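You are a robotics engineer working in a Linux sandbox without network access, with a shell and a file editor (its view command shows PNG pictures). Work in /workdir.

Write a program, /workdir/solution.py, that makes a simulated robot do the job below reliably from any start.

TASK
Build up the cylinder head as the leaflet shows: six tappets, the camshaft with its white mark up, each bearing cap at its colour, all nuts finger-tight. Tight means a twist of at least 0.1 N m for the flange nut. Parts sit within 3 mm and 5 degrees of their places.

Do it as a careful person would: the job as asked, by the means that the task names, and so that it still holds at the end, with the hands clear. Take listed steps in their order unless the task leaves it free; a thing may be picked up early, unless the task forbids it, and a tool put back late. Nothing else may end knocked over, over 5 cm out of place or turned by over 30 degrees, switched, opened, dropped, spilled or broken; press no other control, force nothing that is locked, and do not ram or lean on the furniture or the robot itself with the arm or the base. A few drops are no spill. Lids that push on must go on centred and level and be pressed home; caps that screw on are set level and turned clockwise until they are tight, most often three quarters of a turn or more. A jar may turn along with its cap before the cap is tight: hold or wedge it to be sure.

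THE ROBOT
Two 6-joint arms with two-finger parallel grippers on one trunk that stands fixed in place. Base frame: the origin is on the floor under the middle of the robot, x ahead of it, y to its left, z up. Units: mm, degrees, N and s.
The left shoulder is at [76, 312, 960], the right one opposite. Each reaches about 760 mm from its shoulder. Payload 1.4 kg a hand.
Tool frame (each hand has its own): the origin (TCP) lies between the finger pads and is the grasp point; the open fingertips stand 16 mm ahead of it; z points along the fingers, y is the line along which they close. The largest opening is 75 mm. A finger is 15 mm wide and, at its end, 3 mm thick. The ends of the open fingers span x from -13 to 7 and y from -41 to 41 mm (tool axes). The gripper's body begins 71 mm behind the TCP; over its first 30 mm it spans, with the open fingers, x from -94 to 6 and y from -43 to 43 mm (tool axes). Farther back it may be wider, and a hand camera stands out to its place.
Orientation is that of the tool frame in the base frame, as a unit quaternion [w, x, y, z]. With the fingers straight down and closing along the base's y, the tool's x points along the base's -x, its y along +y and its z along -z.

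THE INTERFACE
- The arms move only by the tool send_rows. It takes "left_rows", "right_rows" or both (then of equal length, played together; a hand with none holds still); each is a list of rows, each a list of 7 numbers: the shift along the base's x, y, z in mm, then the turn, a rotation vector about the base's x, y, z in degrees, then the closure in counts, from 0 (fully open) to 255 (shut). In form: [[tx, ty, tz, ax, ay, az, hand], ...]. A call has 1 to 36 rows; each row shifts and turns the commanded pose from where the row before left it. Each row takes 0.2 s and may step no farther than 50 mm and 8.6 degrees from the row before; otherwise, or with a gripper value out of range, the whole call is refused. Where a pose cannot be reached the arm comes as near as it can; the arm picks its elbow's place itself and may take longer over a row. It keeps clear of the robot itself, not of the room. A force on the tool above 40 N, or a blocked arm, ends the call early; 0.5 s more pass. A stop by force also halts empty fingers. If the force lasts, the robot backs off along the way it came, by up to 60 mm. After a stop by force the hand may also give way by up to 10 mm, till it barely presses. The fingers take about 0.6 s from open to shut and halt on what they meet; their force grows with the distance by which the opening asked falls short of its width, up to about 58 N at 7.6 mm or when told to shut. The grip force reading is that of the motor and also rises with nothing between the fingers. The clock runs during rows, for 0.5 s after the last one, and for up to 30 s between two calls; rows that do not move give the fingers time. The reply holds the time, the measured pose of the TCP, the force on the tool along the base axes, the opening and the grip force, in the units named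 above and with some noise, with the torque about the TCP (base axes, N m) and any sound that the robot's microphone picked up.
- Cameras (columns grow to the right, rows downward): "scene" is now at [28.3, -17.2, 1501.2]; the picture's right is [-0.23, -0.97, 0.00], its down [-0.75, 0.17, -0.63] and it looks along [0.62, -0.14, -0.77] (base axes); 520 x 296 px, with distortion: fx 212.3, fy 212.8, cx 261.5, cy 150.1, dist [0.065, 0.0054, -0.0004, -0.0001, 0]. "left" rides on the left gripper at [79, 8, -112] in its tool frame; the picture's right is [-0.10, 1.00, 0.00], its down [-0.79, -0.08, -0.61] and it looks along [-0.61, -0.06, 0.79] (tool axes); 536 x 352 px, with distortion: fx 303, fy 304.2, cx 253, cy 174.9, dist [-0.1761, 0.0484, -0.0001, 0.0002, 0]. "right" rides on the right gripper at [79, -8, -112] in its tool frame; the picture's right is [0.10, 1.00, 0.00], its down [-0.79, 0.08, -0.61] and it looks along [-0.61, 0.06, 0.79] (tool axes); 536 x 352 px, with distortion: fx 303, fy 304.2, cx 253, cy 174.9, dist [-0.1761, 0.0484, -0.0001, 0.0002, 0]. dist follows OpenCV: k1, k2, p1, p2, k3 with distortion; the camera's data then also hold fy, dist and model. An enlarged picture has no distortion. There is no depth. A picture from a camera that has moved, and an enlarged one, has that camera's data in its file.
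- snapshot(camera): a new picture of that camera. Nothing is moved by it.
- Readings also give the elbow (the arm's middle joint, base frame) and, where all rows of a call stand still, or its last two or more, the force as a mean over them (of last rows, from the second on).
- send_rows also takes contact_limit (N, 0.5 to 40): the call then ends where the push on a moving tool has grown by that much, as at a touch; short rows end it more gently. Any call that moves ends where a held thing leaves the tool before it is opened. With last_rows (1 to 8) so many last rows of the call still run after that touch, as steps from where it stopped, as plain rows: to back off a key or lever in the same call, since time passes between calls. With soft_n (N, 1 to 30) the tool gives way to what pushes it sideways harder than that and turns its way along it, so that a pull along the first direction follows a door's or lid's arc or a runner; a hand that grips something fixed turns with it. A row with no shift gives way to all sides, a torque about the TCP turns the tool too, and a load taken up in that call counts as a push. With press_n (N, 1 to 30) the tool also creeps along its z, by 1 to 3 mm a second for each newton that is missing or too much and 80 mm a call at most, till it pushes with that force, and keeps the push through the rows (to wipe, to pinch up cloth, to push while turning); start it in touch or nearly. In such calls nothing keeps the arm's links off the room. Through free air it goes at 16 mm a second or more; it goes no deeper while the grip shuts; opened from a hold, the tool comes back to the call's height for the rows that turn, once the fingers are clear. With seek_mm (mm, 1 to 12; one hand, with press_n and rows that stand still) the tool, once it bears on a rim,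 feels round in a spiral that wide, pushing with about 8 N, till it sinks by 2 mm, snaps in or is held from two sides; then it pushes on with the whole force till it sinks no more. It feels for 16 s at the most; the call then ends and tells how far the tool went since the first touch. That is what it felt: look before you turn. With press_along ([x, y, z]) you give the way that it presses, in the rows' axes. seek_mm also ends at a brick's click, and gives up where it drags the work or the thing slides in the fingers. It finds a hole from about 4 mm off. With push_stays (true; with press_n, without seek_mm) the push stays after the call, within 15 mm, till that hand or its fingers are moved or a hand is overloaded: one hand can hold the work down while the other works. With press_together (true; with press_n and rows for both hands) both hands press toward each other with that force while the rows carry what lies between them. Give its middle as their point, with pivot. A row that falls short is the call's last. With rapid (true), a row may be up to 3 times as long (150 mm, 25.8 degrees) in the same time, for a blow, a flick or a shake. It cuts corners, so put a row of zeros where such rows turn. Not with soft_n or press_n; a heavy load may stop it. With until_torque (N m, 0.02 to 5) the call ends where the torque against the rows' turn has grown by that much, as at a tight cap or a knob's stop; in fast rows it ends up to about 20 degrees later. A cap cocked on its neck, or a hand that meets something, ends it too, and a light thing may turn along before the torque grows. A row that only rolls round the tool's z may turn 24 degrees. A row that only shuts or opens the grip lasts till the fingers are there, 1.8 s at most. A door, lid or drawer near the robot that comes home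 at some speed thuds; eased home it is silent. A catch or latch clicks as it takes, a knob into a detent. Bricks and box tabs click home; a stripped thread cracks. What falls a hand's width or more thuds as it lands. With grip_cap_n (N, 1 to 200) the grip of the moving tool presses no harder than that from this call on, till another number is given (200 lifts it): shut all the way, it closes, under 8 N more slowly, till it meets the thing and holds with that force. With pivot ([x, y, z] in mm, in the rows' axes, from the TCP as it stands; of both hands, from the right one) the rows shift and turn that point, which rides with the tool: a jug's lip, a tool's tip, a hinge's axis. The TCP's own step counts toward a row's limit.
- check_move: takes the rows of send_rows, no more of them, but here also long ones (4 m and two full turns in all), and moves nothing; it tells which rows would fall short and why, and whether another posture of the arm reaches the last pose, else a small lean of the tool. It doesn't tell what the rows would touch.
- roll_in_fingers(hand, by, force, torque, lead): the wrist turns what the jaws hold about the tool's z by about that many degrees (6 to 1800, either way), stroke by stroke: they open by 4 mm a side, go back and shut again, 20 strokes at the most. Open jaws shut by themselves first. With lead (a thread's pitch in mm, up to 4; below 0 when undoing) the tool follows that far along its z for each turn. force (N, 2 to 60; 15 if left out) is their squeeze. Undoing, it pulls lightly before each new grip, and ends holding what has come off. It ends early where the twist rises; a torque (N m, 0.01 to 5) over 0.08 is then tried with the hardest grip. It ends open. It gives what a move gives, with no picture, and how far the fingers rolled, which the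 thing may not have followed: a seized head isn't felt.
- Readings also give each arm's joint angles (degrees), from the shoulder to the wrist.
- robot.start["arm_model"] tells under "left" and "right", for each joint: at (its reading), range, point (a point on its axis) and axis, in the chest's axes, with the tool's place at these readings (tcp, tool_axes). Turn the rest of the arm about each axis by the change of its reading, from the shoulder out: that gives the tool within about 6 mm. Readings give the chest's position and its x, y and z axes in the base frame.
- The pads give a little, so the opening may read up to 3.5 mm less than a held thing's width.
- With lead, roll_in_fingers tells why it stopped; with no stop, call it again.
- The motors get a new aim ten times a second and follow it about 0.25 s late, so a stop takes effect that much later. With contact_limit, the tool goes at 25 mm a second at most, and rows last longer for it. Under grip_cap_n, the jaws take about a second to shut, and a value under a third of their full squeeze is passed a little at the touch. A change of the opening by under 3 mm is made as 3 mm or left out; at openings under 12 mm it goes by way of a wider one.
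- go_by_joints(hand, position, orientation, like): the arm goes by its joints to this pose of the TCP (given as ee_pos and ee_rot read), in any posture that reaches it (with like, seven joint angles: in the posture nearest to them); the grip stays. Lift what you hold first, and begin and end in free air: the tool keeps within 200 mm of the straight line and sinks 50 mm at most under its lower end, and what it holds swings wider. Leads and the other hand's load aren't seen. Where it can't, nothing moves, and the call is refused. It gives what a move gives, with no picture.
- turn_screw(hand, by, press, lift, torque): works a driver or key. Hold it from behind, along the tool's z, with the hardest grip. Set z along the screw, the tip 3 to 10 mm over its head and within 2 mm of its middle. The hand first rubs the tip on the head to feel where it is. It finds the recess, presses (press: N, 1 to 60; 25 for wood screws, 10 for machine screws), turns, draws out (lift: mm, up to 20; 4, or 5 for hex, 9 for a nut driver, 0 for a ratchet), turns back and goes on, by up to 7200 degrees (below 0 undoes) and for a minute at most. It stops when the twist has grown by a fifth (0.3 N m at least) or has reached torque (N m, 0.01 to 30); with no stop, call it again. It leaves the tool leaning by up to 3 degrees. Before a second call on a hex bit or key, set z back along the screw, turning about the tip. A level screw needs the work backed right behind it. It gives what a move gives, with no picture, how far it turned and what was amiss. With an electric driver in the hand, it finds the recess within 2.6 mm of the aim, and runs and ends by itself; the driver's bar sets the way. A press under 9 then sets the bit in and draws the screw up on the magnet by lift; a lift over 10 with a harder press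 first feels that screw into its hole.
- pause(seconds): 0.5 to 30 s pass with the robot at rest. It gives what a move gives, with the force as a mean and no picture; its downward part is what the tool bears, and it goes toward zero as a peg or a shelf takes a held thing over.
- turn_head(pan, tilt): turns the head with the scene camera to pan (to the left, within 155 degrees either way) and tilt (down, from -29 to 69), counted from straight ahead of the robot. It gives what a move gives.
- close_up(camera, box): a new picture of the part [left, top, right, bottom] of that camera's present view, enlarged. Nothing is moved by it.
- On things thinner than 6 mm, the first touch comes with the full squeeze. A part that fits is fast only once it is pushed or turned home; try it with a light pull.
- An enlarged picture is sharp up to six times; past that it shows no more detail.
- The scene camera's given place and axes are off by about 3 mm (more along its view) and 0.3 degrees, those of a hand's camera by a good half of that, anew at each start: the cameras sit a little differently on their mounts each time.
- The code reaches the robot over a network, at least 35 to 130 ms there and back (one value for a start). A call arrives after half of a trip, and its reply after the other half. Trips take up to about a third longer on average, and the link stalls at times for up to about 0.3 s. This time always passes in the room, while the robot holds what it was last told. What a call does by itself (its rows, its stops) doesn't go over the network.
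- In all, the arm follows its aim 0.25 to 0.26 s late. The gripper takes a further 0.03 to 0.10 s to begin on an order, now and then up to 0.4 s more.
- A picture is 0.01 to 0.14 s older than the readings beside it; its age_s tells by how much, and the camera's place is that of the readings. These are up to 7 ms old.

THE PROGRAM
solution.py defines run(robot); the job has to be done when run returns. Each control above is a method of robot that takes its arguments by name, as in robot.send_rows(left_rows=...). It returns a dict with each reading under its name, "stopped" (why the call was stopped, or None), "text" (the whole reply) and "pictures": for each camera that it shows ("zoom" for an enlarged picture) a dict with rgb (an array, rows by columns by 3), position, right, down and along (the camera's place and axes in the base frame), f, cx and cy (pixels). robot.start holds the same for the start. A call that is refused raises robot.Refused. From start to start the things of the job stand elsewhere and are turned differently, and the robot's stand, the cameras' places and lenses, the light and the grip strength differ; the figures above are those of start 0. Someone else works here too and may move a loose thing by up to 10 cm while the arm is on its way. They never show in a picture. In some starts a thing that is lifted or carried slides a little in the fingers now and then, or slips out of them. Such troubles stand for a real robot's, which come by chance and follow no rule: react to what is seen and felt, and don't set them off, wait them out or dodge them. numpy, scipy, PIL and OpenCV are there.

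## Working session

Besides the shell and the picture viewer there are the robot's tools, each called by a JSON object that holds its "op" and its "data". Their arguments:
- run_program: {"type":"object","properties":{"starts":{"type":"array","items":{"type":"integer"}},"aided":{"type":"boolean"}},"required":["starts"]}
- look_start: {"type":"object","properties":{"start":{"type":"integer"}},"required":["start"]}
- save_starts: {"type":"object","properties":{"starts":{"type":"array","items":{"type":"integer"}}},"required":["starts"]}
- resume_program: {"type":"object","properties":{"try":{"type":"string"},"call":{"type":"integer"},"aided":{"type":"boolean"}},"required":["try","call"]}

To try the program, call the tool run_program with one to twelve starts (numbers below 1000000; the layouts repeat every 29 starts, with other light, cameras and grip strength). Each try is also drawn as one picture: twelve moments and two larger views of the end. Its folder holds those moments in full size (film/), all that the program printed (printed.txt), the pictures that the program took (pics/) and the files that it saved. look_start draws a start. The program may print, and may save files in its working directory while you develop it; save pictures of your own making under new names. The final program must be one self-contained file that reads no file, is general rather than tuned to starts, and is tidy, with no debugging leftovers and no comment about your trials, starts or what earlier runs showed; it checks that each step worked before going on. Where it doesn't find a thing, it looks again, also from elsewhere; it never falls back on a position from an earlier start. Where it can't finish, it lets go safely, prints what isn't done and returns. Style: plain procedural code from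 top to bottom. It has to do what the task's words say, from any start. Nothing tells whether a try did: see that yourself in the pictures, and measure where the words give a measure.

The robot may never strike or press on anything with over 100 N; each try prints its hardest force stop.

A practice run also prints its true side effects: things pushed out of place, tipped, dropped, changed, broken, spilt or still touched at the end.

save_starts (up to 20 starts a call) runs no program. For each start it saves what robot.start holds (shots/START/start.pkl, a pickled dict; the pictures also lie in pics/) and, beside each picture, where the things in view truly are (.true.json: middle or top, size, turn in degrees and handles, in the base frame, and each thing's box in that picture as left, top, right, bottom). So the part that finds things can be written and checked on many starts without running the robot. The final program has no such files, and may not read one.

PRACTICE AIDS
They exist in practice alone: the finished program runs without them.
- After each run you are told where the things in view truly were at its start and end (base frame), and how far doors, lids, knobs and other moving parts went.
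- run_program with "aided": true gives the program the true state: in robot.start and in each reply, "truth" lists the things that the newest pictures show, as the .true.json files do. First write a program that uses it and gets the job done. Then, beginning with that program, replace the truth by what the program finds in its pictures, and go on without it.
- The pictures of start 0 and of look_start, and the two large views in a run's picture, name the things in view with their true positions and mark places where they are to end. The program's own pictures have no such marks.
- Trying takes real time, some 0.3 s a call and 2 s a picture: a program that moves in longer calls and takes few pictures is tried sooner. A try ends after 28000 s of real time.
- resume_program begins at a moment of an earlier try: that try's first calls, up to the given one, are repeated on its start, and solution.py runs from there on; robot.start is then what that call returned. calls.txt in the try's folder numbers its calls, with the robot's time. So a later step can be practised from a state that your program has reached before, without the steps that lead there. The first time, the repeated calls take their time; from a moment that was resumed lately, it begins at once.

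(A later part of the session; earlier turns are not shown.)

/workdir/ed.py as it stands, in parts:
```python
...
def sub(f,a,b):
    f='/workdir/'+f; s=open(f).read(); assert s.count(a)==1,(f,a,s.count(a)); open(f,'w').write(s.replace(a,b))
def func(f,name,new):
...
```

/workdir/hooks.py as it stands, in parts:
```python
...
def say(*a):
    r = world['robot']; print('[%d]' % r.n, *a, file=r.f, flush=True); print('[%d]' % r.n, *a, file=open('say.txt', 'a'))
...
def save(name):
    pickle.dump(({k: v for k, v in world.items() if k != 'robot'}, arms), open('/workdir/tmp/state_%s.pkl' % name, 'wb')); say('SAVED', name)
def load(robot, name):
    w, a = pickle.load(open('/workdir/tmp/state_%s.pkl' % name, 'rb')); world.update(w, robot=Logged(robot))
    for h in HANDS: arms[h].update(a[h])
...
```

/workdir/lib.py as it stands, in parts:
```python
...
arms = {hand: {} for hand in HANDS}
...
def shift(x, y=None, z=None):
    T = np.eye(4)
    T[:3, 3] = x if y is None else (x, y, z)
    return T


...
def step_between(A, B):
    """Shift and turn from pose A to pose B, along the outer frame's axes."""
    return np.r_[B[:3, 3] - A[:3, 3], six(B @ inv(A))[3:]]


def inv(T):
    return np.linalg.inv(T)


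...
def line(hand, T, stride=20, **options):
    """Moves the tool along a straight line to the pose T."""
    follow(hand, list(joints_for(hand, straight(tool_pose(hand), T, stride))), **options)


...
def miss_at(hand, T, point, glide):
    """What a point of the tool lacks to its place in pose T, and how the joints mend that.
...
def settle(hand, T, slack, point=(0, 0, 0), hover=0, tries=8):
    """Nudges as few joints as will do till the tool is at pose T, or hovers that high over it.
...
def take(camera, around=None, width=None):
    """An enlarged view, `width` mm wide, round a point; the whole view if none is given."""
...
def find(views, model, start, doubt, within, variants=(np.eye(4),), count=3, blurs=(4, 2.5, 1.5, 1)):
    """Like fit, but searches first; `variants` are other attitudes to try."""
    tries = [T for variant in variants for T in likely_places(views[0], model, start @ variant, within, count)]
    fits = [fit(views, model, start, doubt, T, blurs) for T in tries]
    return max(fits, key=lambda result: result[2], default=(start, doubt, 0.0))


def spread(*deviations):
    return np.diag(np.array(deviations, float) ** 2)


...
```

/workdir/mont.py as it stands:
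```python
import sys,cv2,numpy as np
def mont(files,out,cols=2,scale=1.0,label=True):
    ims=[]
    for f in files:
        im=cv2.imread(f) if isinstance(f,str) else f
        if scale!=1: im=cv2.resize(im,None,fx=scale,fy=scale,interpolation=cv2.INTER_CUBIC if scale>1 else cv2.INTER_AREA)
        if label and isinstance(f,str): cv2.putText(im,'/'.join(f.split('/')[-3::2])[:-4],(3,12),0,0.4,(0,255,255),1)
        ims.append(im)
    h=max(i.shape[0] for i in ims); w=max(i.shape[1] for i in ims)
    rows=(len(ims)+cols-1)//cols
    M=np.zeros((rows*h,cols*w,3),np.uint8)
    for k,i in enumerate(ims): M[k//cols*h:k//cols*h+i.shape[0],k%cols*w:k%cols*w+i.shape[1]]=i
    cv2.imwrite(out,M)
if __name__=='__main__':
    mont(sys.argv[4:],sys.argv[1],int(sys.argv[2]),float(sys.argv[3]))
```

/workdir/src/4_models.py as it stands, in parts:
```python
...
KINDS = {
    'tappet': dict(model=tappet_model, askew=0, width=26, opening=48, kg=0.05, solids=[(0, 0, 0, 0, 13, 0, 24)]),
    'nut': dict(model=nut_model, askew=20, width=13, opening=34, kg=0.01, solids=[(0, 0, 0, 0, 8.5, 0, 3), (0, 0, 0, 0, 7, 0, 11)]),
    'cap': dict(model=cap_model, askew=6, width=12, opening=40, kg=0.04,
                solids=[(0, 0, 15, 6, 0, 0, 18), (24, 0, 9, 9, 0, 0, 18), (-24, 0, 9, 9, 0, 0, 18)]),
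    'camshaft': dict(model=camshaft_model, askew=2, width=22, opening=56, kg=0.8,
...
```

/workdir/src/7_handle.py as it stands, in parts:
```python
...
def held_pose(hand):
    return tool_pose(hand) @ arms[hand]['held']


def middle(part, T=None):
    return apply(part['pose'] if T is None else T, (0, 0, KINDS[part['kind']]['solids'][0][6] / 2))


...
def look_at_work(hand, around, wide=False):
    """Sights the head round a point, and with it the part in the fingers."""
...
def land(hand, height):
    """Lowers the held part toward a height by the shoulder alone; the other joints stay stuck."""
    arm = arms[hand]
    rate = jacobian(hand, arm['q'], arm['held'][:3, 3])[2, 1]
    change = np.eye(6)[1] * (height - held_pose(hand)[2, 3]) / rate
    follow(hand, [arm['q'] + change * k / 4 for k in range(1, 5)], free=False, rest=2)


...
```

```bash
cd /workdir; cat src/5_survey.py src/6_plan.py src/7_handle.py
```

```text
# ---------------------------------------------------------------- finding the things

def paint(rgb, colour):
    """How plainly pixels show a mark's colour, from 0 to 1."""
    r, g, b = np.moveaxis(np.log(rgb + 0.03), -1, 0)
    lead = {'red': r - g - 0.35, 'yellow': np.minimum(g - b - 0.5, 0.8 - r + g), 'blue': b - r - 0.15}[colour]
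    return np.clip(lead / 0.4, 0, 1)


def head_guesses(view):
    """Poses at which the head's six colour marks would match the view."""
    grid = np.stack(np.meshgrid(np.arange(330, 800, 2.5), np.arange(-330, 330, 2.5), [826.0], indexing='ij'), -1)[:, :, 0]
    guesses = []
    for yaw in (0, -5, 5, -10, 10):
        score = np.mean([np.sqrt(paint(sample(view['rgb'], project(view, grid + apply(spin(2, yaw), (x, y, z)))), colour))
                         for colour, y in BEARINGS.items() for x, z in ((-33.3, 16.2), (-49.2, 4.7))], 0)
        score = cv2.GaussianBlur(score, (0, 0), 1.5)
        guesses.append((score.max(), shift(grid.reshape(-1, 3)[score.argmax()]) @ spin(2, yaw)))
    return [T for score, T in sorted(guesses, key=lambda guess: -guess[0])[:2]]


def wake(robot):
    world.update(robot=robot, base=np.eye(4), lenses=dict(robot.start['pictures']), parts=[], fixtures=[])
    for hand, arm in arms.items():
        arm.update(errors=ERROR_MEAN.copy(), doubt=np.diag(ERROR_SPREAD ** 2), part=None, load=0.0, load_at=np.zeros(3), asked=OPEN,
                   lead=np.array([-LEAD, LEAD]), kick=np.array([KICK, KICK]),
                   mount=inv(read_pose(robot.start, hand)) @ camera_in_base(robot.start['pictures'][hand]))
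    note(robot.start)
    for arm in arms.values():
        arm['aim'] = arm['q']


def parked(hand):
    return inverse(hand, shift(230, 500 * HANDS[hand], 1020) @ reach(0, 0))


def find_head():
    """Finds the head with the scene camera and makes its frame the world's."""
    note(world['robot'].turn_head(pan=0, tilt=57))
    take('scene')
    for guess in head_guesses(take('scene', (540, 0, 830), 900)):
        T, _, support = find([take('scene', guess[:3, 3] - (0, 0, 20), 400)], head_model, guess, spread(10, 10, 6, 0.3, 0.3, 4), 12)
        if support > 0.45:
            world['base'] = inv(T)
            world['scene'] = inv(T) @ world['scene']
            return
    raise Trouble('the cylinder head is not in sight')


def find_fingers(hand):
    """Sets the hand camera's mount by where the open fingers show in its picture."""
    view = take(hand, apply(tool_pose(hand), (5, 0, 5)), 130)
    view['barred'][:] = 0
    T, _, support = find([view], fingers_model, view['tool'], spread(2.5, 2.5, 2.5, 0.1, 0.1, 0.1), 6)
    if support > 0.5:
        arms[hand]['mount'] = inv(T) @ view['tool'] @ arms[hand]['mount']
    return support > 0.5


def sight_head(hand, views, within=0):
    """Refines an arm's errors from views of the head, all taken where the arm now stands."""
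    arm = arms[hand]
    camera = camera_pose(hand)
    J = np.array([six(camera @ inv(camera_pose(hand, arm['errors'] + d))) for d in 0.01 * np.eye(30)]).T / 0.01
    doubt = J @ arm['doubt'] @ J.T
    if within:
        rolls = [camera @ spin(2, a) @ inv(camera) for a in ((0, -3, 3, -6, 6) if within > 20 else (0,))]
        T, left, support = find(views, head_model, np.eye(4), doubt, within, rolls)
    else:
        T, left, support = fit(views, head_model, np.eye(4), doubt, blurs=(5, 3, 1.7, 1), edge_error=0.6)
    if support < 0.4:
        return support
    gain, truly = arm['doubt'] @ J.T @ inv(doubt), inv(T) @ camera
    for _ in range(3):
        arm['errors'] = arm['errors'] + gain @ six(camera_pose(hand) @ inv(truly))
    arm['doubt'] = arm['doubt'] - gain @ (doubt - left) @ gain.T
    for view in views:
        view.update(pose=camera_pose(hand), tool=tool_pose(hand))
    return support


# ---------------------------------------------------------------- keeping clear

def block(a, b, spacing):
    """Points on the faces of the box with these opposite corners."""
    grid = np.stack(np.meshgrid(*[np.linspace(p, q, int(abs(p - q) / spacing) + 2) for p, q in zip(a, b)], indexing='ij'), -1)
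    on_face = np.ones(grid.shape[:3], bool)
    on_face[1:-1, 1:-1, 1:-1] = False
    return grid[on_face]


def finger_points(gap, spacing):
    rows = []
    for z in np.r_[np.arange(15, -20, -spacing), np.arange(-20, -71, -2 * spacing)]:
        back, front, thick = (np.interp(-z, [-section[0] for section in FINGER], [section[k] for section in FINGER]) for k in (1, 2, 3))
        step = spacing * (1 if z > -20 else 2)
        rows += [block((back, gap / 2 + y, z), (front, gap / 2 + y, z), wide)[::4] for y, wide in ((thick, step), (0, 2 * step))]
    return np.vstack(rows + [row * (1, -1, 1) for row in rows])


BODY = np.vstack([block((-94, -52, -101), (8, 52, -68), 14), block((-84, -40, -205), (-4, 40, -101), 25),
                  block((0, -12, -142), (75, 12, -120), 13),
                  apply(shift(79, 0, -112) @ spin(1, -37.6), block((-15, -23, -26), (15, 23, 2), 12))])


def obstacles(without=None):
    """Everything that stands about, as pairs of a pose and a solid."""
    things = [(np.eye(4), HEAD_SOLIDS)] + world['fixtures']
    things += [(part['pose'], KINDS[part['kind']]['solids']) for part in world['parts']
               if part is not without and part['state'] != 'held']
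    return [(T, solid) for T, solids in things for solid in solids]


def clearance(points, around):
    """For each set of points, its least distance (up to 30 mm) from the obstacles."""
    points = points.astype(np.float32)
    room = np.full(len(points), 30, np.float32)
    low, high = points.min(0), points.max(0)
    for T, (x, y, a, b, radius, bottom, top) in around:
        centre = apply(T, (x, y, top)).astype(np.float32)
        extent = np.abs(T[:2, :2]) @ (a, b) + radius + 30
        near = (low[:, 2] < centre[2] + 30) & (low[:, :2] < centre[:2] + extent).all(1) & (high[:, :2] > centre[:2] - extent).all(1)
        if near.any():
            local = points[:, near] - centre
            flat = np.maximum(np.abs(local[..., :2] @ T[:2, :2].astype(np.float32)) - np.float32((a, b)), 0)
            room = np.minimum(room, np.maximum(np.hypot(flat[..., 0], flat[..., 1]) - radius, local[..., 2]).min(1))
    return room


def hand_room(poses, gap, around, spacing):
    """Clearance of the hand at these tool poses. The fingertips may come near the table."""
    body = apply(poses, BODY)
    room = np.minimum(clearance(body, around), body[..., 2].min(1) - TABLE) - 3
    fingers = apply(poses[room > 0], finger_points(gap, spacing))
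    if len(fingers):
        room[room > 0] = np.min([room[room > 0], clearance(fingers, around), 8 * (fingers[..., 2].min(1) - TABLE)], 0)
    return room


def rising(hand, q):
    """Postures ever higher than q: straight up while the arm is long enough, then by the shoulder."""
    path = [q]
    for _ in range(12):
        up = joints_for(hand, shift(0, 0, 20) @ tool_pose(hand, path[-1]))
        path.append(up if joint_room(up) > 3 else path[-1] - (0, 2.5, 0, 0, 0, 0))
    return path


def travel(hand, goal, gap=None):
    """Goes to a posture by the lowest way that is well clear of everything."""
    arm, around = arms[hand], obstacles()
    up, down = rising(hand, arm['q']), rising(hand, goal)
    best = (-np.inf,)
    for a, b in sorted(itertools.product((0, 1, 2, 4, 6, 9, 12), repeat=2), key=sum):
        poses = tool_pose(hand, np.linspace(up[a], down[b], int(np.abs(up[a] - down[b]).max() / 2.5) + 2))
        room = hand_room(poses, max(arm['gap'], gap or 0), around, 8).min()
        if arm['part']:
            load = apply(poses @ arm['held'], np.vstack(hulls(arm['part']['kind'])))
            room = min(room, clearance(load, around).min(), load[..., 2].min() - TABLE)
        best = max(best, (room, a, b))
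        if room > 20:
            break
    room, a, b = best
    if room < 3:
        raise Trouble('the %s hand has no clear way' % hand)
    if a:
        follow(hand, up[1:a + 1], rest=0)
    follow(hand, down[b::-1], gap)


# ---------------------------------------------------------------- choosing grips

def pinch(lowest, tilt, turn=0):
    """Tool pose that puts the fingertips over a point, their lowest corner at this height."""
    t = np.radians(tilt)
    return shift(0, 0, lowest + 5.6 * (np.cos(t) + abs(np.sin(t)))) @ reach(turn, tilt) @ shift(-0.3, 0, -9.4)


def grips(kind):
    """Ways to hold a part: the tool's pose in its frame, how deep it is guided in, and a cost."""
    tilts = (-20, -10, 0, 10, 20, 30, 38, 45, 50, 55)
    if kind == 'tappet':
        return [(pinch(lowest, tilt), sink, cost + abs(tilt - 10) / 25) for tilt in tilts
                for lowest, sink, cost in ((13, 7, 0), (16, 4, 4), (18, 1, 11))]
    if kind == 'nut':
        return [(pinch(4, tilt), 2, abs(tilt - 10) / 8) for tilt in tilts]
    if kind == 'cap':
        return [(shift(np.clip((tilt - 21) / 6, -4, 3), 0, 0) @ pinch(9, tilt), 22, abs(tilt - 10) / 12) for tilt in tilts]
    return [(shift(0, 40, 0) @ spin(1, lean) @ pinch(-7, tilt, turn), 0, abs(tilt - 20) / 12 + abs(lean) / 12)
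            for tilt in range(-10, 45, 10) for lean in range(-50, 51, 10) for turn in (-90, 90)]


def pose_costs(hand, poses, gap, around, spacing, rise):
    """How awkward tool poses are, by the joints' and the hand's room; inf where they can't be had."""
    cost = np.full(poses.shape[:-2], np.inf)
    joints = np.minimum(joint_room(joints_for(hand, poses)), joint_room(joints_for(hand, shift(0, 0, rise) @ poses)) + 3)
    if (joints > 5).any():
        room = hand_room(poses[joints > 5], gap, around, spacing)
        cost[joints > 5] = np.where(room > 0.5, 12 / np.maximum(room, 0.5), np.inf) + 40 / joints[joints > 5]
    return cost


def attitudes(kind, on_table):
    """Turns under which a part may be taken, or put into its place, with their costs."""
    if kind == 'camshaft':
        ways = [(0, 0, 0)]
    elif kind == 'cap':
        ways = [(end + askew, 0, abs(askew) / 4) for end in (0, 180) for askew in ((0, -15, 15, -30, 30) if on_table else (0,))]
    else:
        leans = (0, -4, 4) if kind == 'tappet' and not on_table else (0,)
        ways = [(turn, lean, abs(lean) / 2) for turn in range(0, 360, 10) for lean in leans]
    turn, lean, cost = np.array(ways, float).T
    return spin(2, turn) @ spin(0, lean), cost


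def grip_costs(hand, part, T, on_table):
    """For each grip, its least cost with the part at pose T, and the part's pose for that."""
    kind, ways = KINDS[part['kind']], grips(part['kind'])
    turns, extra = attitudes(part['kind'], on_table)
    poses = np.array([shift(0, 0, 0 if on_table else -sink) @ T @ turns @ grip for grip, sink, _ in ways])
    if on_table:
        cost = pose_costs(hand, poses, kind['opening'], obstacles(part), 6, 25) + extra
    else:
        cost = pose_costs(hand, poses, kind['width'], obstacles(part), 2, 20) + extra + [[way[2]] for way in ways]
    return cost.min(1), T @ turns[cost.argmin(1)]


# ---------------------------------------------------------------- taking and placing

def held_pose(hand):
    return tool_pose(hand) @ arms[hand]['held']


def middle(part, T=None):
    return apply(part['pose'] if T is None else T, (0, 0, KINDS[part['kind']]['solids'][0][6] / 2))


def look_at(hand, part, within):
    """Finds a loose part again with the hand's camera; True if it is there."""
    view = take(hand, middle(part), 70 + 2 * within)
    kind = KINDS[part['kind']]
    T, _, support = find([view], kind['model'], part['pose'], spread(within, within, 2, 0.5, 0.5, kind['askew'] or 0.01), within,
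                         [spin(2, turn) for turn in (0, -kind['askew'], kind['askew'])[:3 if kind['askew'] else 1]])
    if support > 0.35:
        part['pose'] = T
    return support > 0.35


def look_at_load(hand, view, doubt=0.7):
    """Measures how the part sits in the fingers."""
    arm = arms[hand]
    T, _, support = find([dict(view, barred=0 * view['barred'])], KINDS[arm['part']['kind']]['model'], view['tool'] @ arm['held'],
                         spread(doubt, doubt, doubt, doubt, doubt, doubt), 3, blurs=(3, 2, 1.3, 1))
    if support > 0.3:
        arm['held'] = inv(view['tool']) @ T
    return support


def look_at_work(hand, around, wide=False):
    """Sights the head round a point, and with it the part in the fingers."""
    arm = arms[hand]
    views = [take(hand, around, 100)] + [take(hand) for _ in range(wide)]
    if arm['part']:
        look_at_load(hand, views[0])
        for view, hull in itertools.product(views, hulls(arm['part']['kind'], 1)):
            blot(view, apply(held_pose(hand), hull))
    return sight_head(hand, views[::-1], 5 * wide)


def hold(hand, part):
    kind = KINDS[part['kind']] if part else dict(kg=0)
    arms[hand].update(part=part, load=kind['kg'])


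def pick(hand, part, grip):
    """Takes a part off the table. `grip` is the tool's pose in the part's frame."""
    arm, kind = arms[hand], KINDS[part['kind']]
    travel(hand, joints_for(hand, shift(0, 0, 30) @ part['pose'] @ grip), kind['opening'])
    if not look_at(hand, part, 12):
        raise Trouble('the %s is not where it was' % part['name'])
    line(hand, part['pose'] @ grip, 10)
    look_at(hand, part, 3)
    settle(hand, part['pose'] @ grip, (1.8, 1.8, 1.2, 2.5, 2.5, 5), (0, 0, 9), tries=4)
    gap = set_fingers(hand, 0, 40)
    held = inv(tool_pose(hand)) @ part['pose']
    held[1, 3] = 0
    arm.update(held=held, load_at=held[:3, 3])
    part['state'] = 'held'
    hold(hand, part)
    line(hand, shift(0, 0, 25) @ tool_pose(hand))
    look_at_load(hand, take(hand, middle(part, held_pose(hand)), 70), 1.5)


def align(hand, goal, hover):
    """Brings the held part to where the shoulder alone would lower it onto the pose `goal`."""
    arm = arms[hand]
    slack = np.array((0.6, 0.6, 3, 2.5, 2.5, 1.2 if arm['part']['kind'] == 'cap' else 15))
    for _ in range(3):
        settle(hand, goal @ inv(arm['held']), slack, arm['held'][:3, 3], hover, 4)
        look_at_work(hand, middle(arm['part'], goal))
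        miss = miss_at(hand, goal @ inv(arm['held']), arm['held'][:3, 3], True)[0] + (0, 0, hover, 0, 0, 0)
        if np.linalg.norm(miss / slack) < 1.4:
            return True
    return False


def land(hand, height):
    """Lowers the held part toward a height by the shoulder alone; the other joints stay stuck."""
    arm = arms[hand]
    rate = jacobian(hand, arm['q'], arm['held'][:3, 3])[2, 1]
    change = np.eye(6)[1] * (height - held_pose(hand)[2, 3]) / rate
    follow(hand, [arm['q'] + change * k / 4 for k in range(1, 5)], free=False, rest=2)


def work_in(hand, T, force, sway):
    """Bears down toward tool pose T and pushes round in a widening circle, so that the part finds its way."""
    arm = arms[hand]
    q = joints_for(hand, T)
    centre = resting(hand, q) + np.eye(6)[1] * (arm['lead'][1, 1] - arm['lead'][0, 1]) / 2
    pushes = [(size * np.cos(k), size * np.sin(k), -force) for k, size in enumerate(np.linspace(*sway, 19))]
    send(hand, [(centre + lead_for(hand, q, push, arm['held'][:3, 3]), arm['asked']) for push in pushes + [(0, 0, -force)] * 2])


def let_go(hand, by=5):
    arm = arms[hand]
    part = arm['part']
    part['pose'] = held_pose(hand)
    follow(hand, [arm['q']], free=False, rest=0)
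    hold(hand, None)
    gap = KINDS[part['kind']]['width'] + by
    send(hand, [(arm['aim'], gap)] * 3 + [(resting(hand, arm['q']), gap)])
    return part
```

```bash
cd /workdir; cat hooks.py mk.sh exp_l.py
```

```text
# ======== development hooks
import os, pickle, time
np.set_printoptions(precision=2, suppress=True, linewidth=200)
class Logged:
    def __init__(s, r): s.r = r; s.start = r.start; s.Refused = r.Refused; s.n = 0; s.last = r.start; s.f = open('log.txt', 'w'); s.t0 = time.time()
    def __getattr__(s, name):
        def call(**k):
            r = getattr(s.r, name)(**k); s.n += 1
            if 'left_ee_pos' in r: s.last = r
            s.reply = r
            brief = {a: (len(b) if a.endswith('rows') and not a.startswith('last') else b) for a, b in k.items()}
            hs = [h for h in HANDS if h + '_rows' in k or k.get('hand') == h]
            extra = [l for l in r['text'].split('\n') if not l.startswith(('time', 'left', 'right', 'chest', 'head'))]
            print(s.n, name, brief, 't', r.get('time'), *[(r.get(h + '_ee_pos'), r.get(h + '_wrist_force'), r.get(h + '_torque'), r.get(h + '_finger_gap'), r.get(h + '_grip_force')) for h in hs], extra if name != 'close_up' else '', file=s.f, flush=True)
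            return r
        return call
def say(*a):
    r = world['robot']; print('[%d]' % r.n, *a, file=r.f, flush=True); print('[%d]' % r.n, *a, file=open('say.txt', 'a'))
_take = take
def take(camera, around=None, width=None):
    v = _take(camera, around, width); v['n'] = world['robot'].n
    os.makedirs('my', exist_ok=True)
    pickle.dump(dict({a: b for a, b in v.items() if a not in ('smooth', 'rgb', 'barred')}, rgb=(v['rgb'] * 255 + .5).astype('u1'), barred=np.packbits(v['barred']), tag=world.get('tag'), read=camera_in_base(world['robot'].reply['pictures']['zoom']), q=arms.get(camera, {}).get('q'), fitted=list(world.get('fitted', []))), open('my/%04d.pkl' % v['n'], 'wb'))
    return v
def truth(name):
    return [t for t in world['robot'].last['truth'] if name in t['name']]
def go(h, T, gap=None): follow(h, [joints_for(h, T)], gap)
def sight(h, within=0, extra=(), held=None):
    T0 = tool_pose(h); vs = [take(h)] + list(extra)
    for v in vs if held is not None else (): blot(v, apply(v['tool'] @ held[0], held[1]))
    s = sight_head(h, vs, within); say('sight', round(s, 2), step_between(T0, tool_pose(h))); return vs
def begin(robot):
    wake(Logged(robot))
    for h in HANDS: go_by_joints(h, parked(h))
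    find_head(); say('head', six(inv(world['base'])))
    for h in HANDS: say('fingers', find_fingers(h), six(arms[h]['mount']))
def torques(h):
    r = world['robot'].last; return jacobian(h, arms[h]['q']).T @ np.r_[np.array(r[h + '_wrist_force']) / 1000 * 180 / np.pi, r[h + '_torque']]
def aided_parts():
    take('scene'); world['parts'] = []
    world['fixtures'] = [(world['base'], [(0, 0, 150, 500, 0, 0, 895), (60, 300, 0, 0, 60, 0, 1000), (60, -300, 0, 0, 60, 0, 1000)]), (np.eye(4), [(200, 0, 25, 200, 0, -88, 200), (180, 0, 40, 200, 0, -88, 0)])]
    for t in world['robot'].last['truth']:
        k = [k for k in ('camshaft', 'tappet', 'nut', 'cap') if k in t['name']]
        if k:
            k = k[0]; p = apply(world['base'], t['centre'])
            world['parts'].append(dict(kind=k, name=t['name'], state='loose', pose=shift(p[0], p[1], TABLE + 35 * (k == 'camshaft')) @ spin(2, {'cap': 90 + t['yaw'], 'camshaft': 90 + t['yaw']}.get(k, 0)) @ shift(0, -14 * (k == 'camshaft'), 0)))
def traced(name, show):
    f = globals()[name]
    def g(*a, **k):
        world['tag'] = name; r = f(*a, **k); say(name, *show(r, *a)); return r
    globals()[name] = g
def hp(h): return six(held_pose(h)) if arms[h]['part'] else six(tool_pose(h))[:3]
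traced('look_at', lambda r, h, p, w: (r, six(p['pose'])))
traced('look_at_work', lambda r, h, *a: (round(r, 2), hp(h), arms[h]['held'][:3, 3] if arms[h]['part'] else ''))
traced('settle', lambda r, h, *a: (round(r, 2), hp(h)))
traced('land', lambda r, h, *a: (hp(h), arms[h]['aim'] - arms[h]['q']))
traced('work_in', lambda r, h, *a: (hp(h), arms[h]['aim'] - arms[h]['q']))
traced('set_fingers', lambda r, h, *a: (r,))
traced('pick', lambda r, h, *a: (six(arms[h]['held']),))
def tilt_of(T): return round(np.degrees(np.arctan2(-T[2, 0], -T[2, 2])))
def calibrate(h):
    s = HANDS[h]
    for p, az, tilt, w in (((-70, 70 * s, 110), -25 * s, 25, 45), ((-40, 60 * s, 90), -60 * s, 25, 10)):
        go(h, shift(p) @ reach(az, tilt), 30); sight(h, w)
traced('look_at_load', lambda r, h, *a: (round(r, 2), six(arms[h]['held'])))
traced('nudge', lambda r, h, c: (c, hp(h)))
def save(name):
    pickle.dump(({k: v for k, v in world.items() if k != 'robot'}, arms), open('/workdir/tmp/state_%s.pkl' % name, 'wb')); say('SAVED', name)
def load(robot, name):
    w, a = pickle.load(open('/workdir/tmp/state_%s.pkl' % name, 'rb')); world.update(w, robot=Logged(robot))
    for h in HANDS: arms[h].update(a[h])
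def plan(part, mouth, hands=HANDS):
    best = (np.inf,); G = grips(part['kind'])
    for h in hands:
        a, A = grip_costs(h, part, part['pose'], True); b, B = grip_costs(h, part, mouth, False); k = (a + b).argmin()
        if (a + b)[k] < best[0]: best = ((a + b)[k], h, G[k][0], G[k][1], A[k], B[k])
    say('=== plan', part['name'], best[0], best[1], 'tilt', tilt_of(best[2]), 'sink', best[3], 'az', heading(best[4]), heading(best[5]))
    return best[1:]
def insert(h, goal, sink):
    arm = arms[h]; z = goal[2, 3]; at = goal[:3, 3]
    travel(h, joints_for(h, shift(0, 0, 35) @ goal @ inv(arm['held']))); look_at_work(h, at + (0, 0, 20), True)
    for attempt in range(3):
        line(h, shift(0, 0, 7) @ goal @ inv(arm['held']), 5, free=attempt == 0); look_at_work(h, at + (0, 0, 8), True)
        align(h, goal, 5)
        land(h, z - min(sink, 6)); look_at_work(h, at)
        for sway in ((0.8, 1.5), (1.4, 2.2)):
            if held_pose(h)[2, 3] > z - min(sink, 6) + 1.5:
                work_in(h, shift(0, 0, -min(sink, 6)) @ goal @ inv(arm['held']), 0.5, sway); look_at_work(h, at)
        if held_pose(h)[2, 3] < z - 2: break
    if sink > 6: line(h, shift(0, 0, -sink) @ goal @ inv(arm['held']), 4, free=False); look_at_work(h, at)
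#!/bin/bash
# mk.sh [experiment.py]: builds lib.py (dev import) and solution.py
cd /workdir; cat src/[0-9]*.py > lib.py
if [ -n "$1" ]; then cat lib.py hooks.py $1 > solution.py; else cp lib.py solution.py; fi
python3 -c "import solution"
def run(robot):
    load(robot, 'camhover'); h = 'right'; arm = arms[h]; grip = world['grip']
    part = [p for p in world['parts'] if p['kind'] == 'camshaft'][0]
    def look(within):
        vs = [take(h), take(h, apply(part['pose'], (0, 30, 0)), 130)]
        T, _, s = find(vs[::-1], camshaft_model, part['pose'], spread(within, within, 2, .5, 2, 2), within); part['pose'] = T; say('cam', round(s, 2), six(T))
    look(8); line(h, part['pose'] @ grip, 8); look(3)
    settle(h, part['pose'] @ grip, (1.8, 1.2, 1.5, 2, 2, 2), (0, 0, 9), tries=4)
    set_fingers(h, 0, 200); save('camgrip')
    arm.update(held=inv(tool_pose(h)) @ part['pose']); arm['load_at'] = apply(arm['held'], (0, 25, 0)); part['state'] = 'held'; hold(h, part)
    def weigh():
        r = world['robot'].pause(seconds=0.5); say('lag', arm['aim'] - arm['q'], 'ff', resting(h, arm['q']) - arm['q'], r[h + '_wrist_force'], r[h + '_torque'], arm['gap'], r[h + '_grip_force'])
    def look2():
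        vs = [take(h), take(h, apply(held_pose(h), (0, 30, 0)), 130)]
        T, _, s = find(vs[::-1], camshaft_model, held_pose(h), spread(2, 2, 2, 2, 2, 2), 3); arm['held'] = inv(vs[0]['tool']) @ T; say('held', round(s, 2), six(arm['held']), six(T))
    line(h, shift(0, 0, 40) @ tool_pose(h), 6, free=False); weigh(); look2()
    line(h, shift(0, 0, -10) @ tool_pose(h), 3, free=False); weigh(); save('camup')
    goal = shift(0, 0, 26)
    travel(h, joints_for(h, shift(0, 0, 60) @ goal @ inv(arm['held']))); weigh(); look2(); look_at_work(h, (0, 20, 26), True); save('camover')
```

View /workdir/start0/pics/000_scene.png

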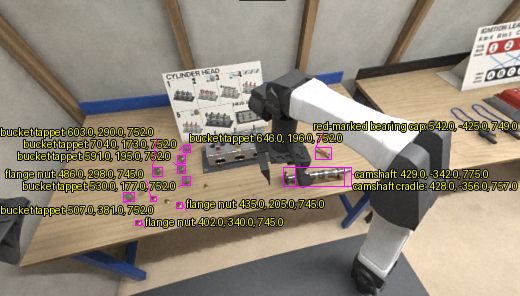

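```bash
cd /workdir; cat dv.py tmp/v.py ed.py py; cat tmp/feas.py | head -40; cat runs/024_start3/say.txt; ls runs/024_start3/my
```

```text
import sys; sys.path.insert(0,'/workdir')
import lib; from lib import *
import json,pickle,glob
from mont import mont
np.set_printoptions(precision=2,suppress=True,linewidth=200)
def finish(v):
    v['rgb']=np.asarray(v['rgb'],'f4')/255; v['smooth']=cv2.GaussianBlur(np.sqrt(v['rgb']),(0,0),.7); H,W=v['rgb'].shape[:2]
    v['barred']=np.unpackbits(v['barred'])[:H*W].reshape(H,W) if 'barred' in v else np.zeros((H,W),'u1'); return v
def oldview(f):
    j=json.load(open(f+'.json')); return finish(dict(camera='scene',f=j['f'],centre=np.array([j['cx'],j['cy']]),rgb=cv2.imread(f+'.png')[:,:,::-1],pose=camera_in_base(j)))
def myview(f): return finish(pickle.load(open(f,'rb')))
def draw(v,items=(),sc=1.5,text=None,crop=None):
    im=cv2.resize((v['rgb'][:,:,::-1]*255).astype('u1'),None,fx=sc,fy=sc,interpolation=cv2.INTER_CUBIC); pts=[]
    for k,(model,T) in enumerate(items):
        uv=outline_in(v,model,T)[1] if callable(model) else project(v,apply(T,model)); pts.append(uv)
        for u in uv: cv2.circle(im,tuple(np.clip((u+.5)*sc*16-8,-1e6,1e6).astype(int)),14,[(0,255,0),(255,0,255),(0,0,255),(255,255,0)][k%4],-1,cv2.LINE_AA,4)
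    if crop: im=cv2.getRectSubPix(im,crop,tuple(((pts[0].max(0)+pts[0].min(0))/2*sc).astype(float)))
    if v['camera']!='scene': im=im[::-1,::-1].copy()
    if text is not None: cv2.putText(im,str(text),(4,16),0,.5,(0,255,255),1)
    return im
def truths(s):
    T={}
    for c in ['scene','left','right']:
        for t in json.load(open(f'/workdir/shots/{s%29}/pics/000_{c}.true.json'))['things']: T[(t['name'],tuple(t['centre']))]=t
    return list(T.values())
def bundle(items,make,g,doubt,stages=((2.5,1.5),(1.5,1),(1,),(1,),(1,)),reg=.05,fixed=()):
    """items: list of [views,start,T]; make(g,item)->model. Refines the params g."""
    keys=[k for k in g if k not in fixed]
    for blurs in stages:
        N=np.eye(len(keys))*reg; rhs=np.zeros(len(keys)); sups=[]
        for it in items:
            model=make(g,it); it[2],cov,sup=fit(it[0],model,it[1],doubt,it[2],blurs); T=it[2]; sups.append(sup); A=[];B=[];b=[];blur=blurs[-1]
            for v in it[0]:
                M=inv(v['pose'])@T; eye=inv(M)[:3,3]; E=model(eye); pts,uv,n=outline_in(v,model,T)
                if len(pts)<4: continue
                idx=np.abs(E[None,:,:3]-pts[:,None]).sum(2).argmin(1); dP=[]
                for k in keys:
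                    E2=make({**g,k:g[k]+1e-4},it)(eye); dP.append((E2[idx,:3]-pts)/1e-4 if len(E2)==len(E) else 0*pts)
                off,w=edges_near(v,uv,n,int(2*blur+1.5)); vo=w*np.exp(-.5*(off/blur)**2); r=off[np.arange(len(off)),vo.argmax(1)]; sw=np.sqrt(vo.max(1))[:,None]/blur
                seen=apply(M,pts); sl=np.c_[n,-(n*seen[:,:2]).sum(1)/seen[:,2]]*v['f']/seen[:,2:]@M[:3,:3]
                A.append(np.c_[sl,np.radians(np.cross(pts,sl))]*sw); B.append(np.einsum('kij,ij->ik',np.clip(dP,-50,50),sl)*sw); b.append(r*sw[:,0])
            if not A: continue
            L=np.linalg.cholesky(inv(doubt)).T
            A=np.vstack(A+[L]);B=np.vstack(B+[np.zeros((6,len(keys)))]);b=np.concatenate(b+[-L@six(inv(it[1])@T)]); Q=np.linalg.qr(A)[0]; B=B-Q@(Q.T@B); N+=B.T@B; rhs+=B.T@b
        for k,x in zip(keys,np.linalg.solve(N,rhs)): g[k]+=x
    print({k:round(float(x),2) for k,x in g.items()},'support',np.round(sups,2))
    return g
world.update(parts=[],fixtures=[])
def view7(n):
    v=pickle.load(open('/workdir/runs/007_start16/my/%03d.pkl'%n,'rb'))
    return finish(dict(camera=v['cam'],f=v['f'],centre=np.array([v['cx'],v['cy']]),rgb=v['rgb'],pose=camera_in_base(v),n=n))
from dv import *
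import sys
run=glob.glob('runs/%s*'%sys.argv[1])[0]; ns=[int(a) for a in sys.argv[3:]]; cols=int(sys.argv[2])
have=sorted(int(f[-8:-4]) for f in glob.glob(run+'/my/*.pkl'))
ns=[min(have,key=lambda k:abs(k-n)) for n in ns]
mont([draw(myview(run+"/my/%04d.pkl"%n),(),min(1.3,3/cols),n) for n in ns],'tmp/a.png',cols)
import re
def sub(f,a,b):
    f='/workdir/'+f; s=open(f).read(); assert s.count(a)==1,(f,a,s.count(a)); open(f,'w').write(s.replace(a,b))
def func(f,name,new):
    f='/workdir/'+f; s=open(f).read(); i=s.index('def %s('%name); m=re.compile(r'\n\n\n(?=\S)|\n*\Z').search(s,i)
    open(f,'w').write(s[:i]+new.strip('\n')+s[m.start():] if new else s[:i]+s[m.end():])
#!/bin/bash
# ./py script.py [args]: runs with /workdir on the path, output trimmed
cd /workdir; PYTHONPATH=$PYTHONPATH:/workdir python3 "$@" 2>&1 | cut -c1-260 | head -${N:-70}
from dv import *
import time,sys
HEADS=[(636,-50),(537,-103),(480,0),(528,-5),(528,45),(572,-5),(578,5),(525,-105),(470,-50),(480,-50),(480,0),(480,-160),(525,3),(478,-50),(472,-48),(575,-50),(475,-50),(525,-97),(478,0),(528,-50),(430,-103),(530,100),(522,5),(523,-100),(478,-50),(478,-47),(525,-100),(527,57),(480,-155)]
def setup(s):
    world['base']=shift(-HEADS[s][0]+3,-HEADS[s][1],-828); world['parts']=[]
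    world['fixtures']=[(world['base'],[(0,0,150,500,0,0,895),(60,300,0,0,60,0,1000),(60,-300,0,0,60,0,1000)])]
    for h,a in arms.items(): a.update(errors=ERROR_MEAN*0,load=0,part=None)
    for t in truths(s):
        k=[k for k in ('camshaft','tappet','nut','cap') if k in t['name']]
        if k:
            k=k[0]; p=apply(world['base'],t['centre']); world['parts'].append(dict(kind=k,name=t['name'],state='loose',pose=shift(p[0],p[1],TABLE+35*(k=='camshaft'))@spin(2,t['yaw']+{'cap':90,'camshaft':90}.get(k,0))@shift(0,-14*(k=='camshaft'),0)))
def tilt_of(T): return round(np.degrees(np.arctan2(-T[2,0],-T[2,2])))
if __name__=='__main__':
  for s in (2,3,5,0,11,21):
    setup(s); part=dict(kind='tappet'); G=grips('tappet'); print('start',s,HEADS[s]); t0=time.time()
    for h in HANDS:
        out=[]
        for y in BORES:
            c,T=grip_costs(h,part,shift(0,y,0),False); k=c.argmin()
            out.append('%4.1f az%4d t%3d s%2d'%(c[k],heading(T[k]),tilt_of(G[k][0]),G[k][1]) if c[k]<99 else ' '*20)
        print(' ',h[0],' | '.join(out))
  print(time.time()-t0,len(finger_points(26,2)),len(finger_points(26,6)),len(BODY))
[2] cam 0.57 [-119.52 -206.55  -48.83   -0.01   -0.22   -1.01]
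[5] cam 0.53 [-119.64 -207.41  -48.86   -0.04   -0.21   -1.07]
[6] nudge [ 0.    0.    0.   -0.24  0.76  0.  ] [-122.23 -170.01  -40.1 ]
[6] settle 0.34 [-122.23 -170.01  -40.1 ]
[7] set_fingers 21.9
[7] SAVED camgrip
[9] lag [-0.3  -3.16 -2.32 -2.79  0.41 -1.17] ff [-0.19 -2.06 -1.59 -4.59  0.6  -1.25] [-0.1, 0.5, -10.7] [0.12, -0.06, -0.03] 21.9 53.2
[11] held 0.53 [  37.87    0.01   -3.93  110.62 -104.1     1.26] [-123.6  -208.64  -11.75   -0.29    0.84   -0.91]
[13] lag [-0.1  -0.78 -0.43 -5.2   0.63 -1.19] ff [-0.19 -2.1  -1.58 -4.82  0.6  -1.3 ] [-1.5, 0.5, -4.8] [0.06, 0.05, -0.03] 21.9 52.9
[13] SAVED camup
[16] lag [ 0.19 -2.43 -1.51 -5.12  2.11  0.05] ff [-0.14 -3.07 -2.1  -5.03  1.17 -1.23] [3.0, 1.8, -5.0] [0.13, 0.0, 0.07] 21.9 52.6
[18] held 0.52 [  37.81   -0.02   -3.76  110.88 -104.54    0.85] [  4.42   2.36 103.27   1.82  -2.36   1.19]
[20] look_at_load 0.47 [  37.73    0.07   -3.64  111.02 -104.8     0.45]
[20] look_at_work 0.58 [  4.39   6.11 108.07   2.73  -3.33   1.59] [37.73  0.07 -3.64]
[20] SAVED camover
0001.pkl
0002.pkl
0004.pkl
0005.pkl
0010.pkl
0011.pkl
0017.pkl
0018.pkl
0019.pkl
0020.pkl
```

```bash
cd /workdir; python3 - <<'E'
from ed import *
func('src/7_handle.py','look_at_load','''
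def look_at_load(hand, views, doubt=0.7):
    """Measures how the part sits in the fingers."""
    arm = arms[hand]
    T, _, support = find([dict(view, barred=0 * view['barred']) for view in views], KINDS[arm['part']['kind']]['model'],
                         views[0]['tool'] @ arm['held'], spread(*[doubt] * 6), 3, blurs=(3, 2, 1.3, 1))
    if support > 0.3:
        arm['held'] = inv(views[0]['tool']) @ T
    return support
''')
sub('src/7_handle.py',"look_at_load(hand, views[0])","look_at_load(hand, views if arm['part']['kind'] == 'camshaft' else views[:1])")
sub('src/7_handle.py',"look_at_load(hand, take(hand, middle(part, held_pose(hand)), 70), 1.5)","look_at_load(hand, [take(hand, middle(part, held_pose(hand)), 70)], 1.5)")
E
cat > exp_m.py <<'E'
def run(robot):
    load(robot, 'camover'); h = 'right'; arm = arms[h]; part = arm['part']
    goal = shift(0, 0, 26); at = (0, 5, 20)
    def look(): look_at_work(h, at, True); say('   miss', step_between(held_pose(h), goal))
    line(h, shift(0, 0, 40) @ goal @ inv(arm['held']), 6); look()
    line(h, shift(0, 0, 16) @ goal @ inv(arm['held']), 4, free=False); look()
    slack = (1.5, 0.5, 4, 0.5, 1.5, 0.7)
    for k in range(3):
        r = settle(h, goal @ inv(arm['held']), slack, arm['held'][:3, 3], 14, 4); look()
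        miss = miss_at(h, goal @ inv(arm['held']), arm['held'][:3, 3], True)[0]; say('glide miss', miss)
        if np.linalg.norm((miss + (0, 0, 14, 0, 0, 0)) / slack) < 1.4: break
    save('camalign')
    land(h, 25); look()
    save('camland')
E
./mk.sh exp_m.py
```

```text
(no output)
```

{"op": "resume_program", "data": {"try": "024_start3", "call": 63}}

```text
start 3: the program ran to its end; ended at 115 s after 27 calls; force stops 0; side effects: none; picture: runs/025_start3/film.png
truly, at the start (base frame, mm): bucket tappet middle [519.0, 222.0, 752.0], turned -104.0 degrees; bucket tappet middle [607.0, 339.0, 752.0], turned 162.0 degrees; bucket tappet middle [399.0, 281.0, 752.0], turned -70.0 degrees; bucket tappet middle [656.0, 236.0, 752.0], turned 109.0 degrees; bucket tappet middle [780.0, 241.0, 752.0], turned -112.0 degrees; bucket tappet middle [431.0, 417.0, 752.0], turned 167.0 degrees; camshaft middle [408.0, -194.0, 775.0], turned -91.0 degrees; red-marked bearing cap middle [630.0, -237.0, 749.0], turned -131.0 degrees; yellow-marked bearing cap middle [540.0, -452.0, 749.0], turned 23.0 degrees; blue-marked bearing cap middle [544.0, -240.0, 749.0], turned -73.0 degrees; flange nut middle [478.0, 290.0, 745.0], turned -118.0 degrees; flange nut middle [358.0, 277.0, 745.0], turned -105.0 degrees; flange nut middle [311.0, 242.0, 745.0], turned -42.0 degrees; flange nut middle [413.0, 202.0, 745.0], turned 96.0 degrees; flange nut middle [550.0, 266.0, 745.0], turned 60.0 degrees; flange nut middle [290.0, 327.0, 745.0], turned -155.0 degrees
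truly, at the end (base frame, mm): bucket tappet middle [519.0, 222.0, 752.0], turned -104.0 degrees; bucket tappet middle [607.0, 339.0, 752.0], turned 162.0 degrees; bucket tappet middle [399.0, 281.0, 752.0], turned -70.0 degrees; bucket tappet middle [656.0, 236.0, 752.0], turned 109.0 degrees; bucket tappet middle [780.0, 241.0, 752.0], turned -112.0 degrees; bucket tappet middle [431.0, 417.0, 752.0], turned 167.0 degrees; camshaft middle [415.0, -195.0, 775.0], turned -95.0 degrees; flange nut middle [358.0, 277.0, 745.0], turned -105.0 degrees; flange nut middle [311.0, 242.0, 745.0], turned -42.0 degrees; flange nut middle [413.0, 202.0, 745.0], turned 96.0 degrees; flange nut middle [550.0, 266.0, 745.0], turned 60.0 degrees; flange nut middle [290.0, 327.0, 745.0], turned -155.0 degrees; leaflet middle [807.0, -90.0, 873.0], turned -84.0 degrees; camshaft cradle middle [414.0, -208.0, 757.0], turned -95.0 degrees
```

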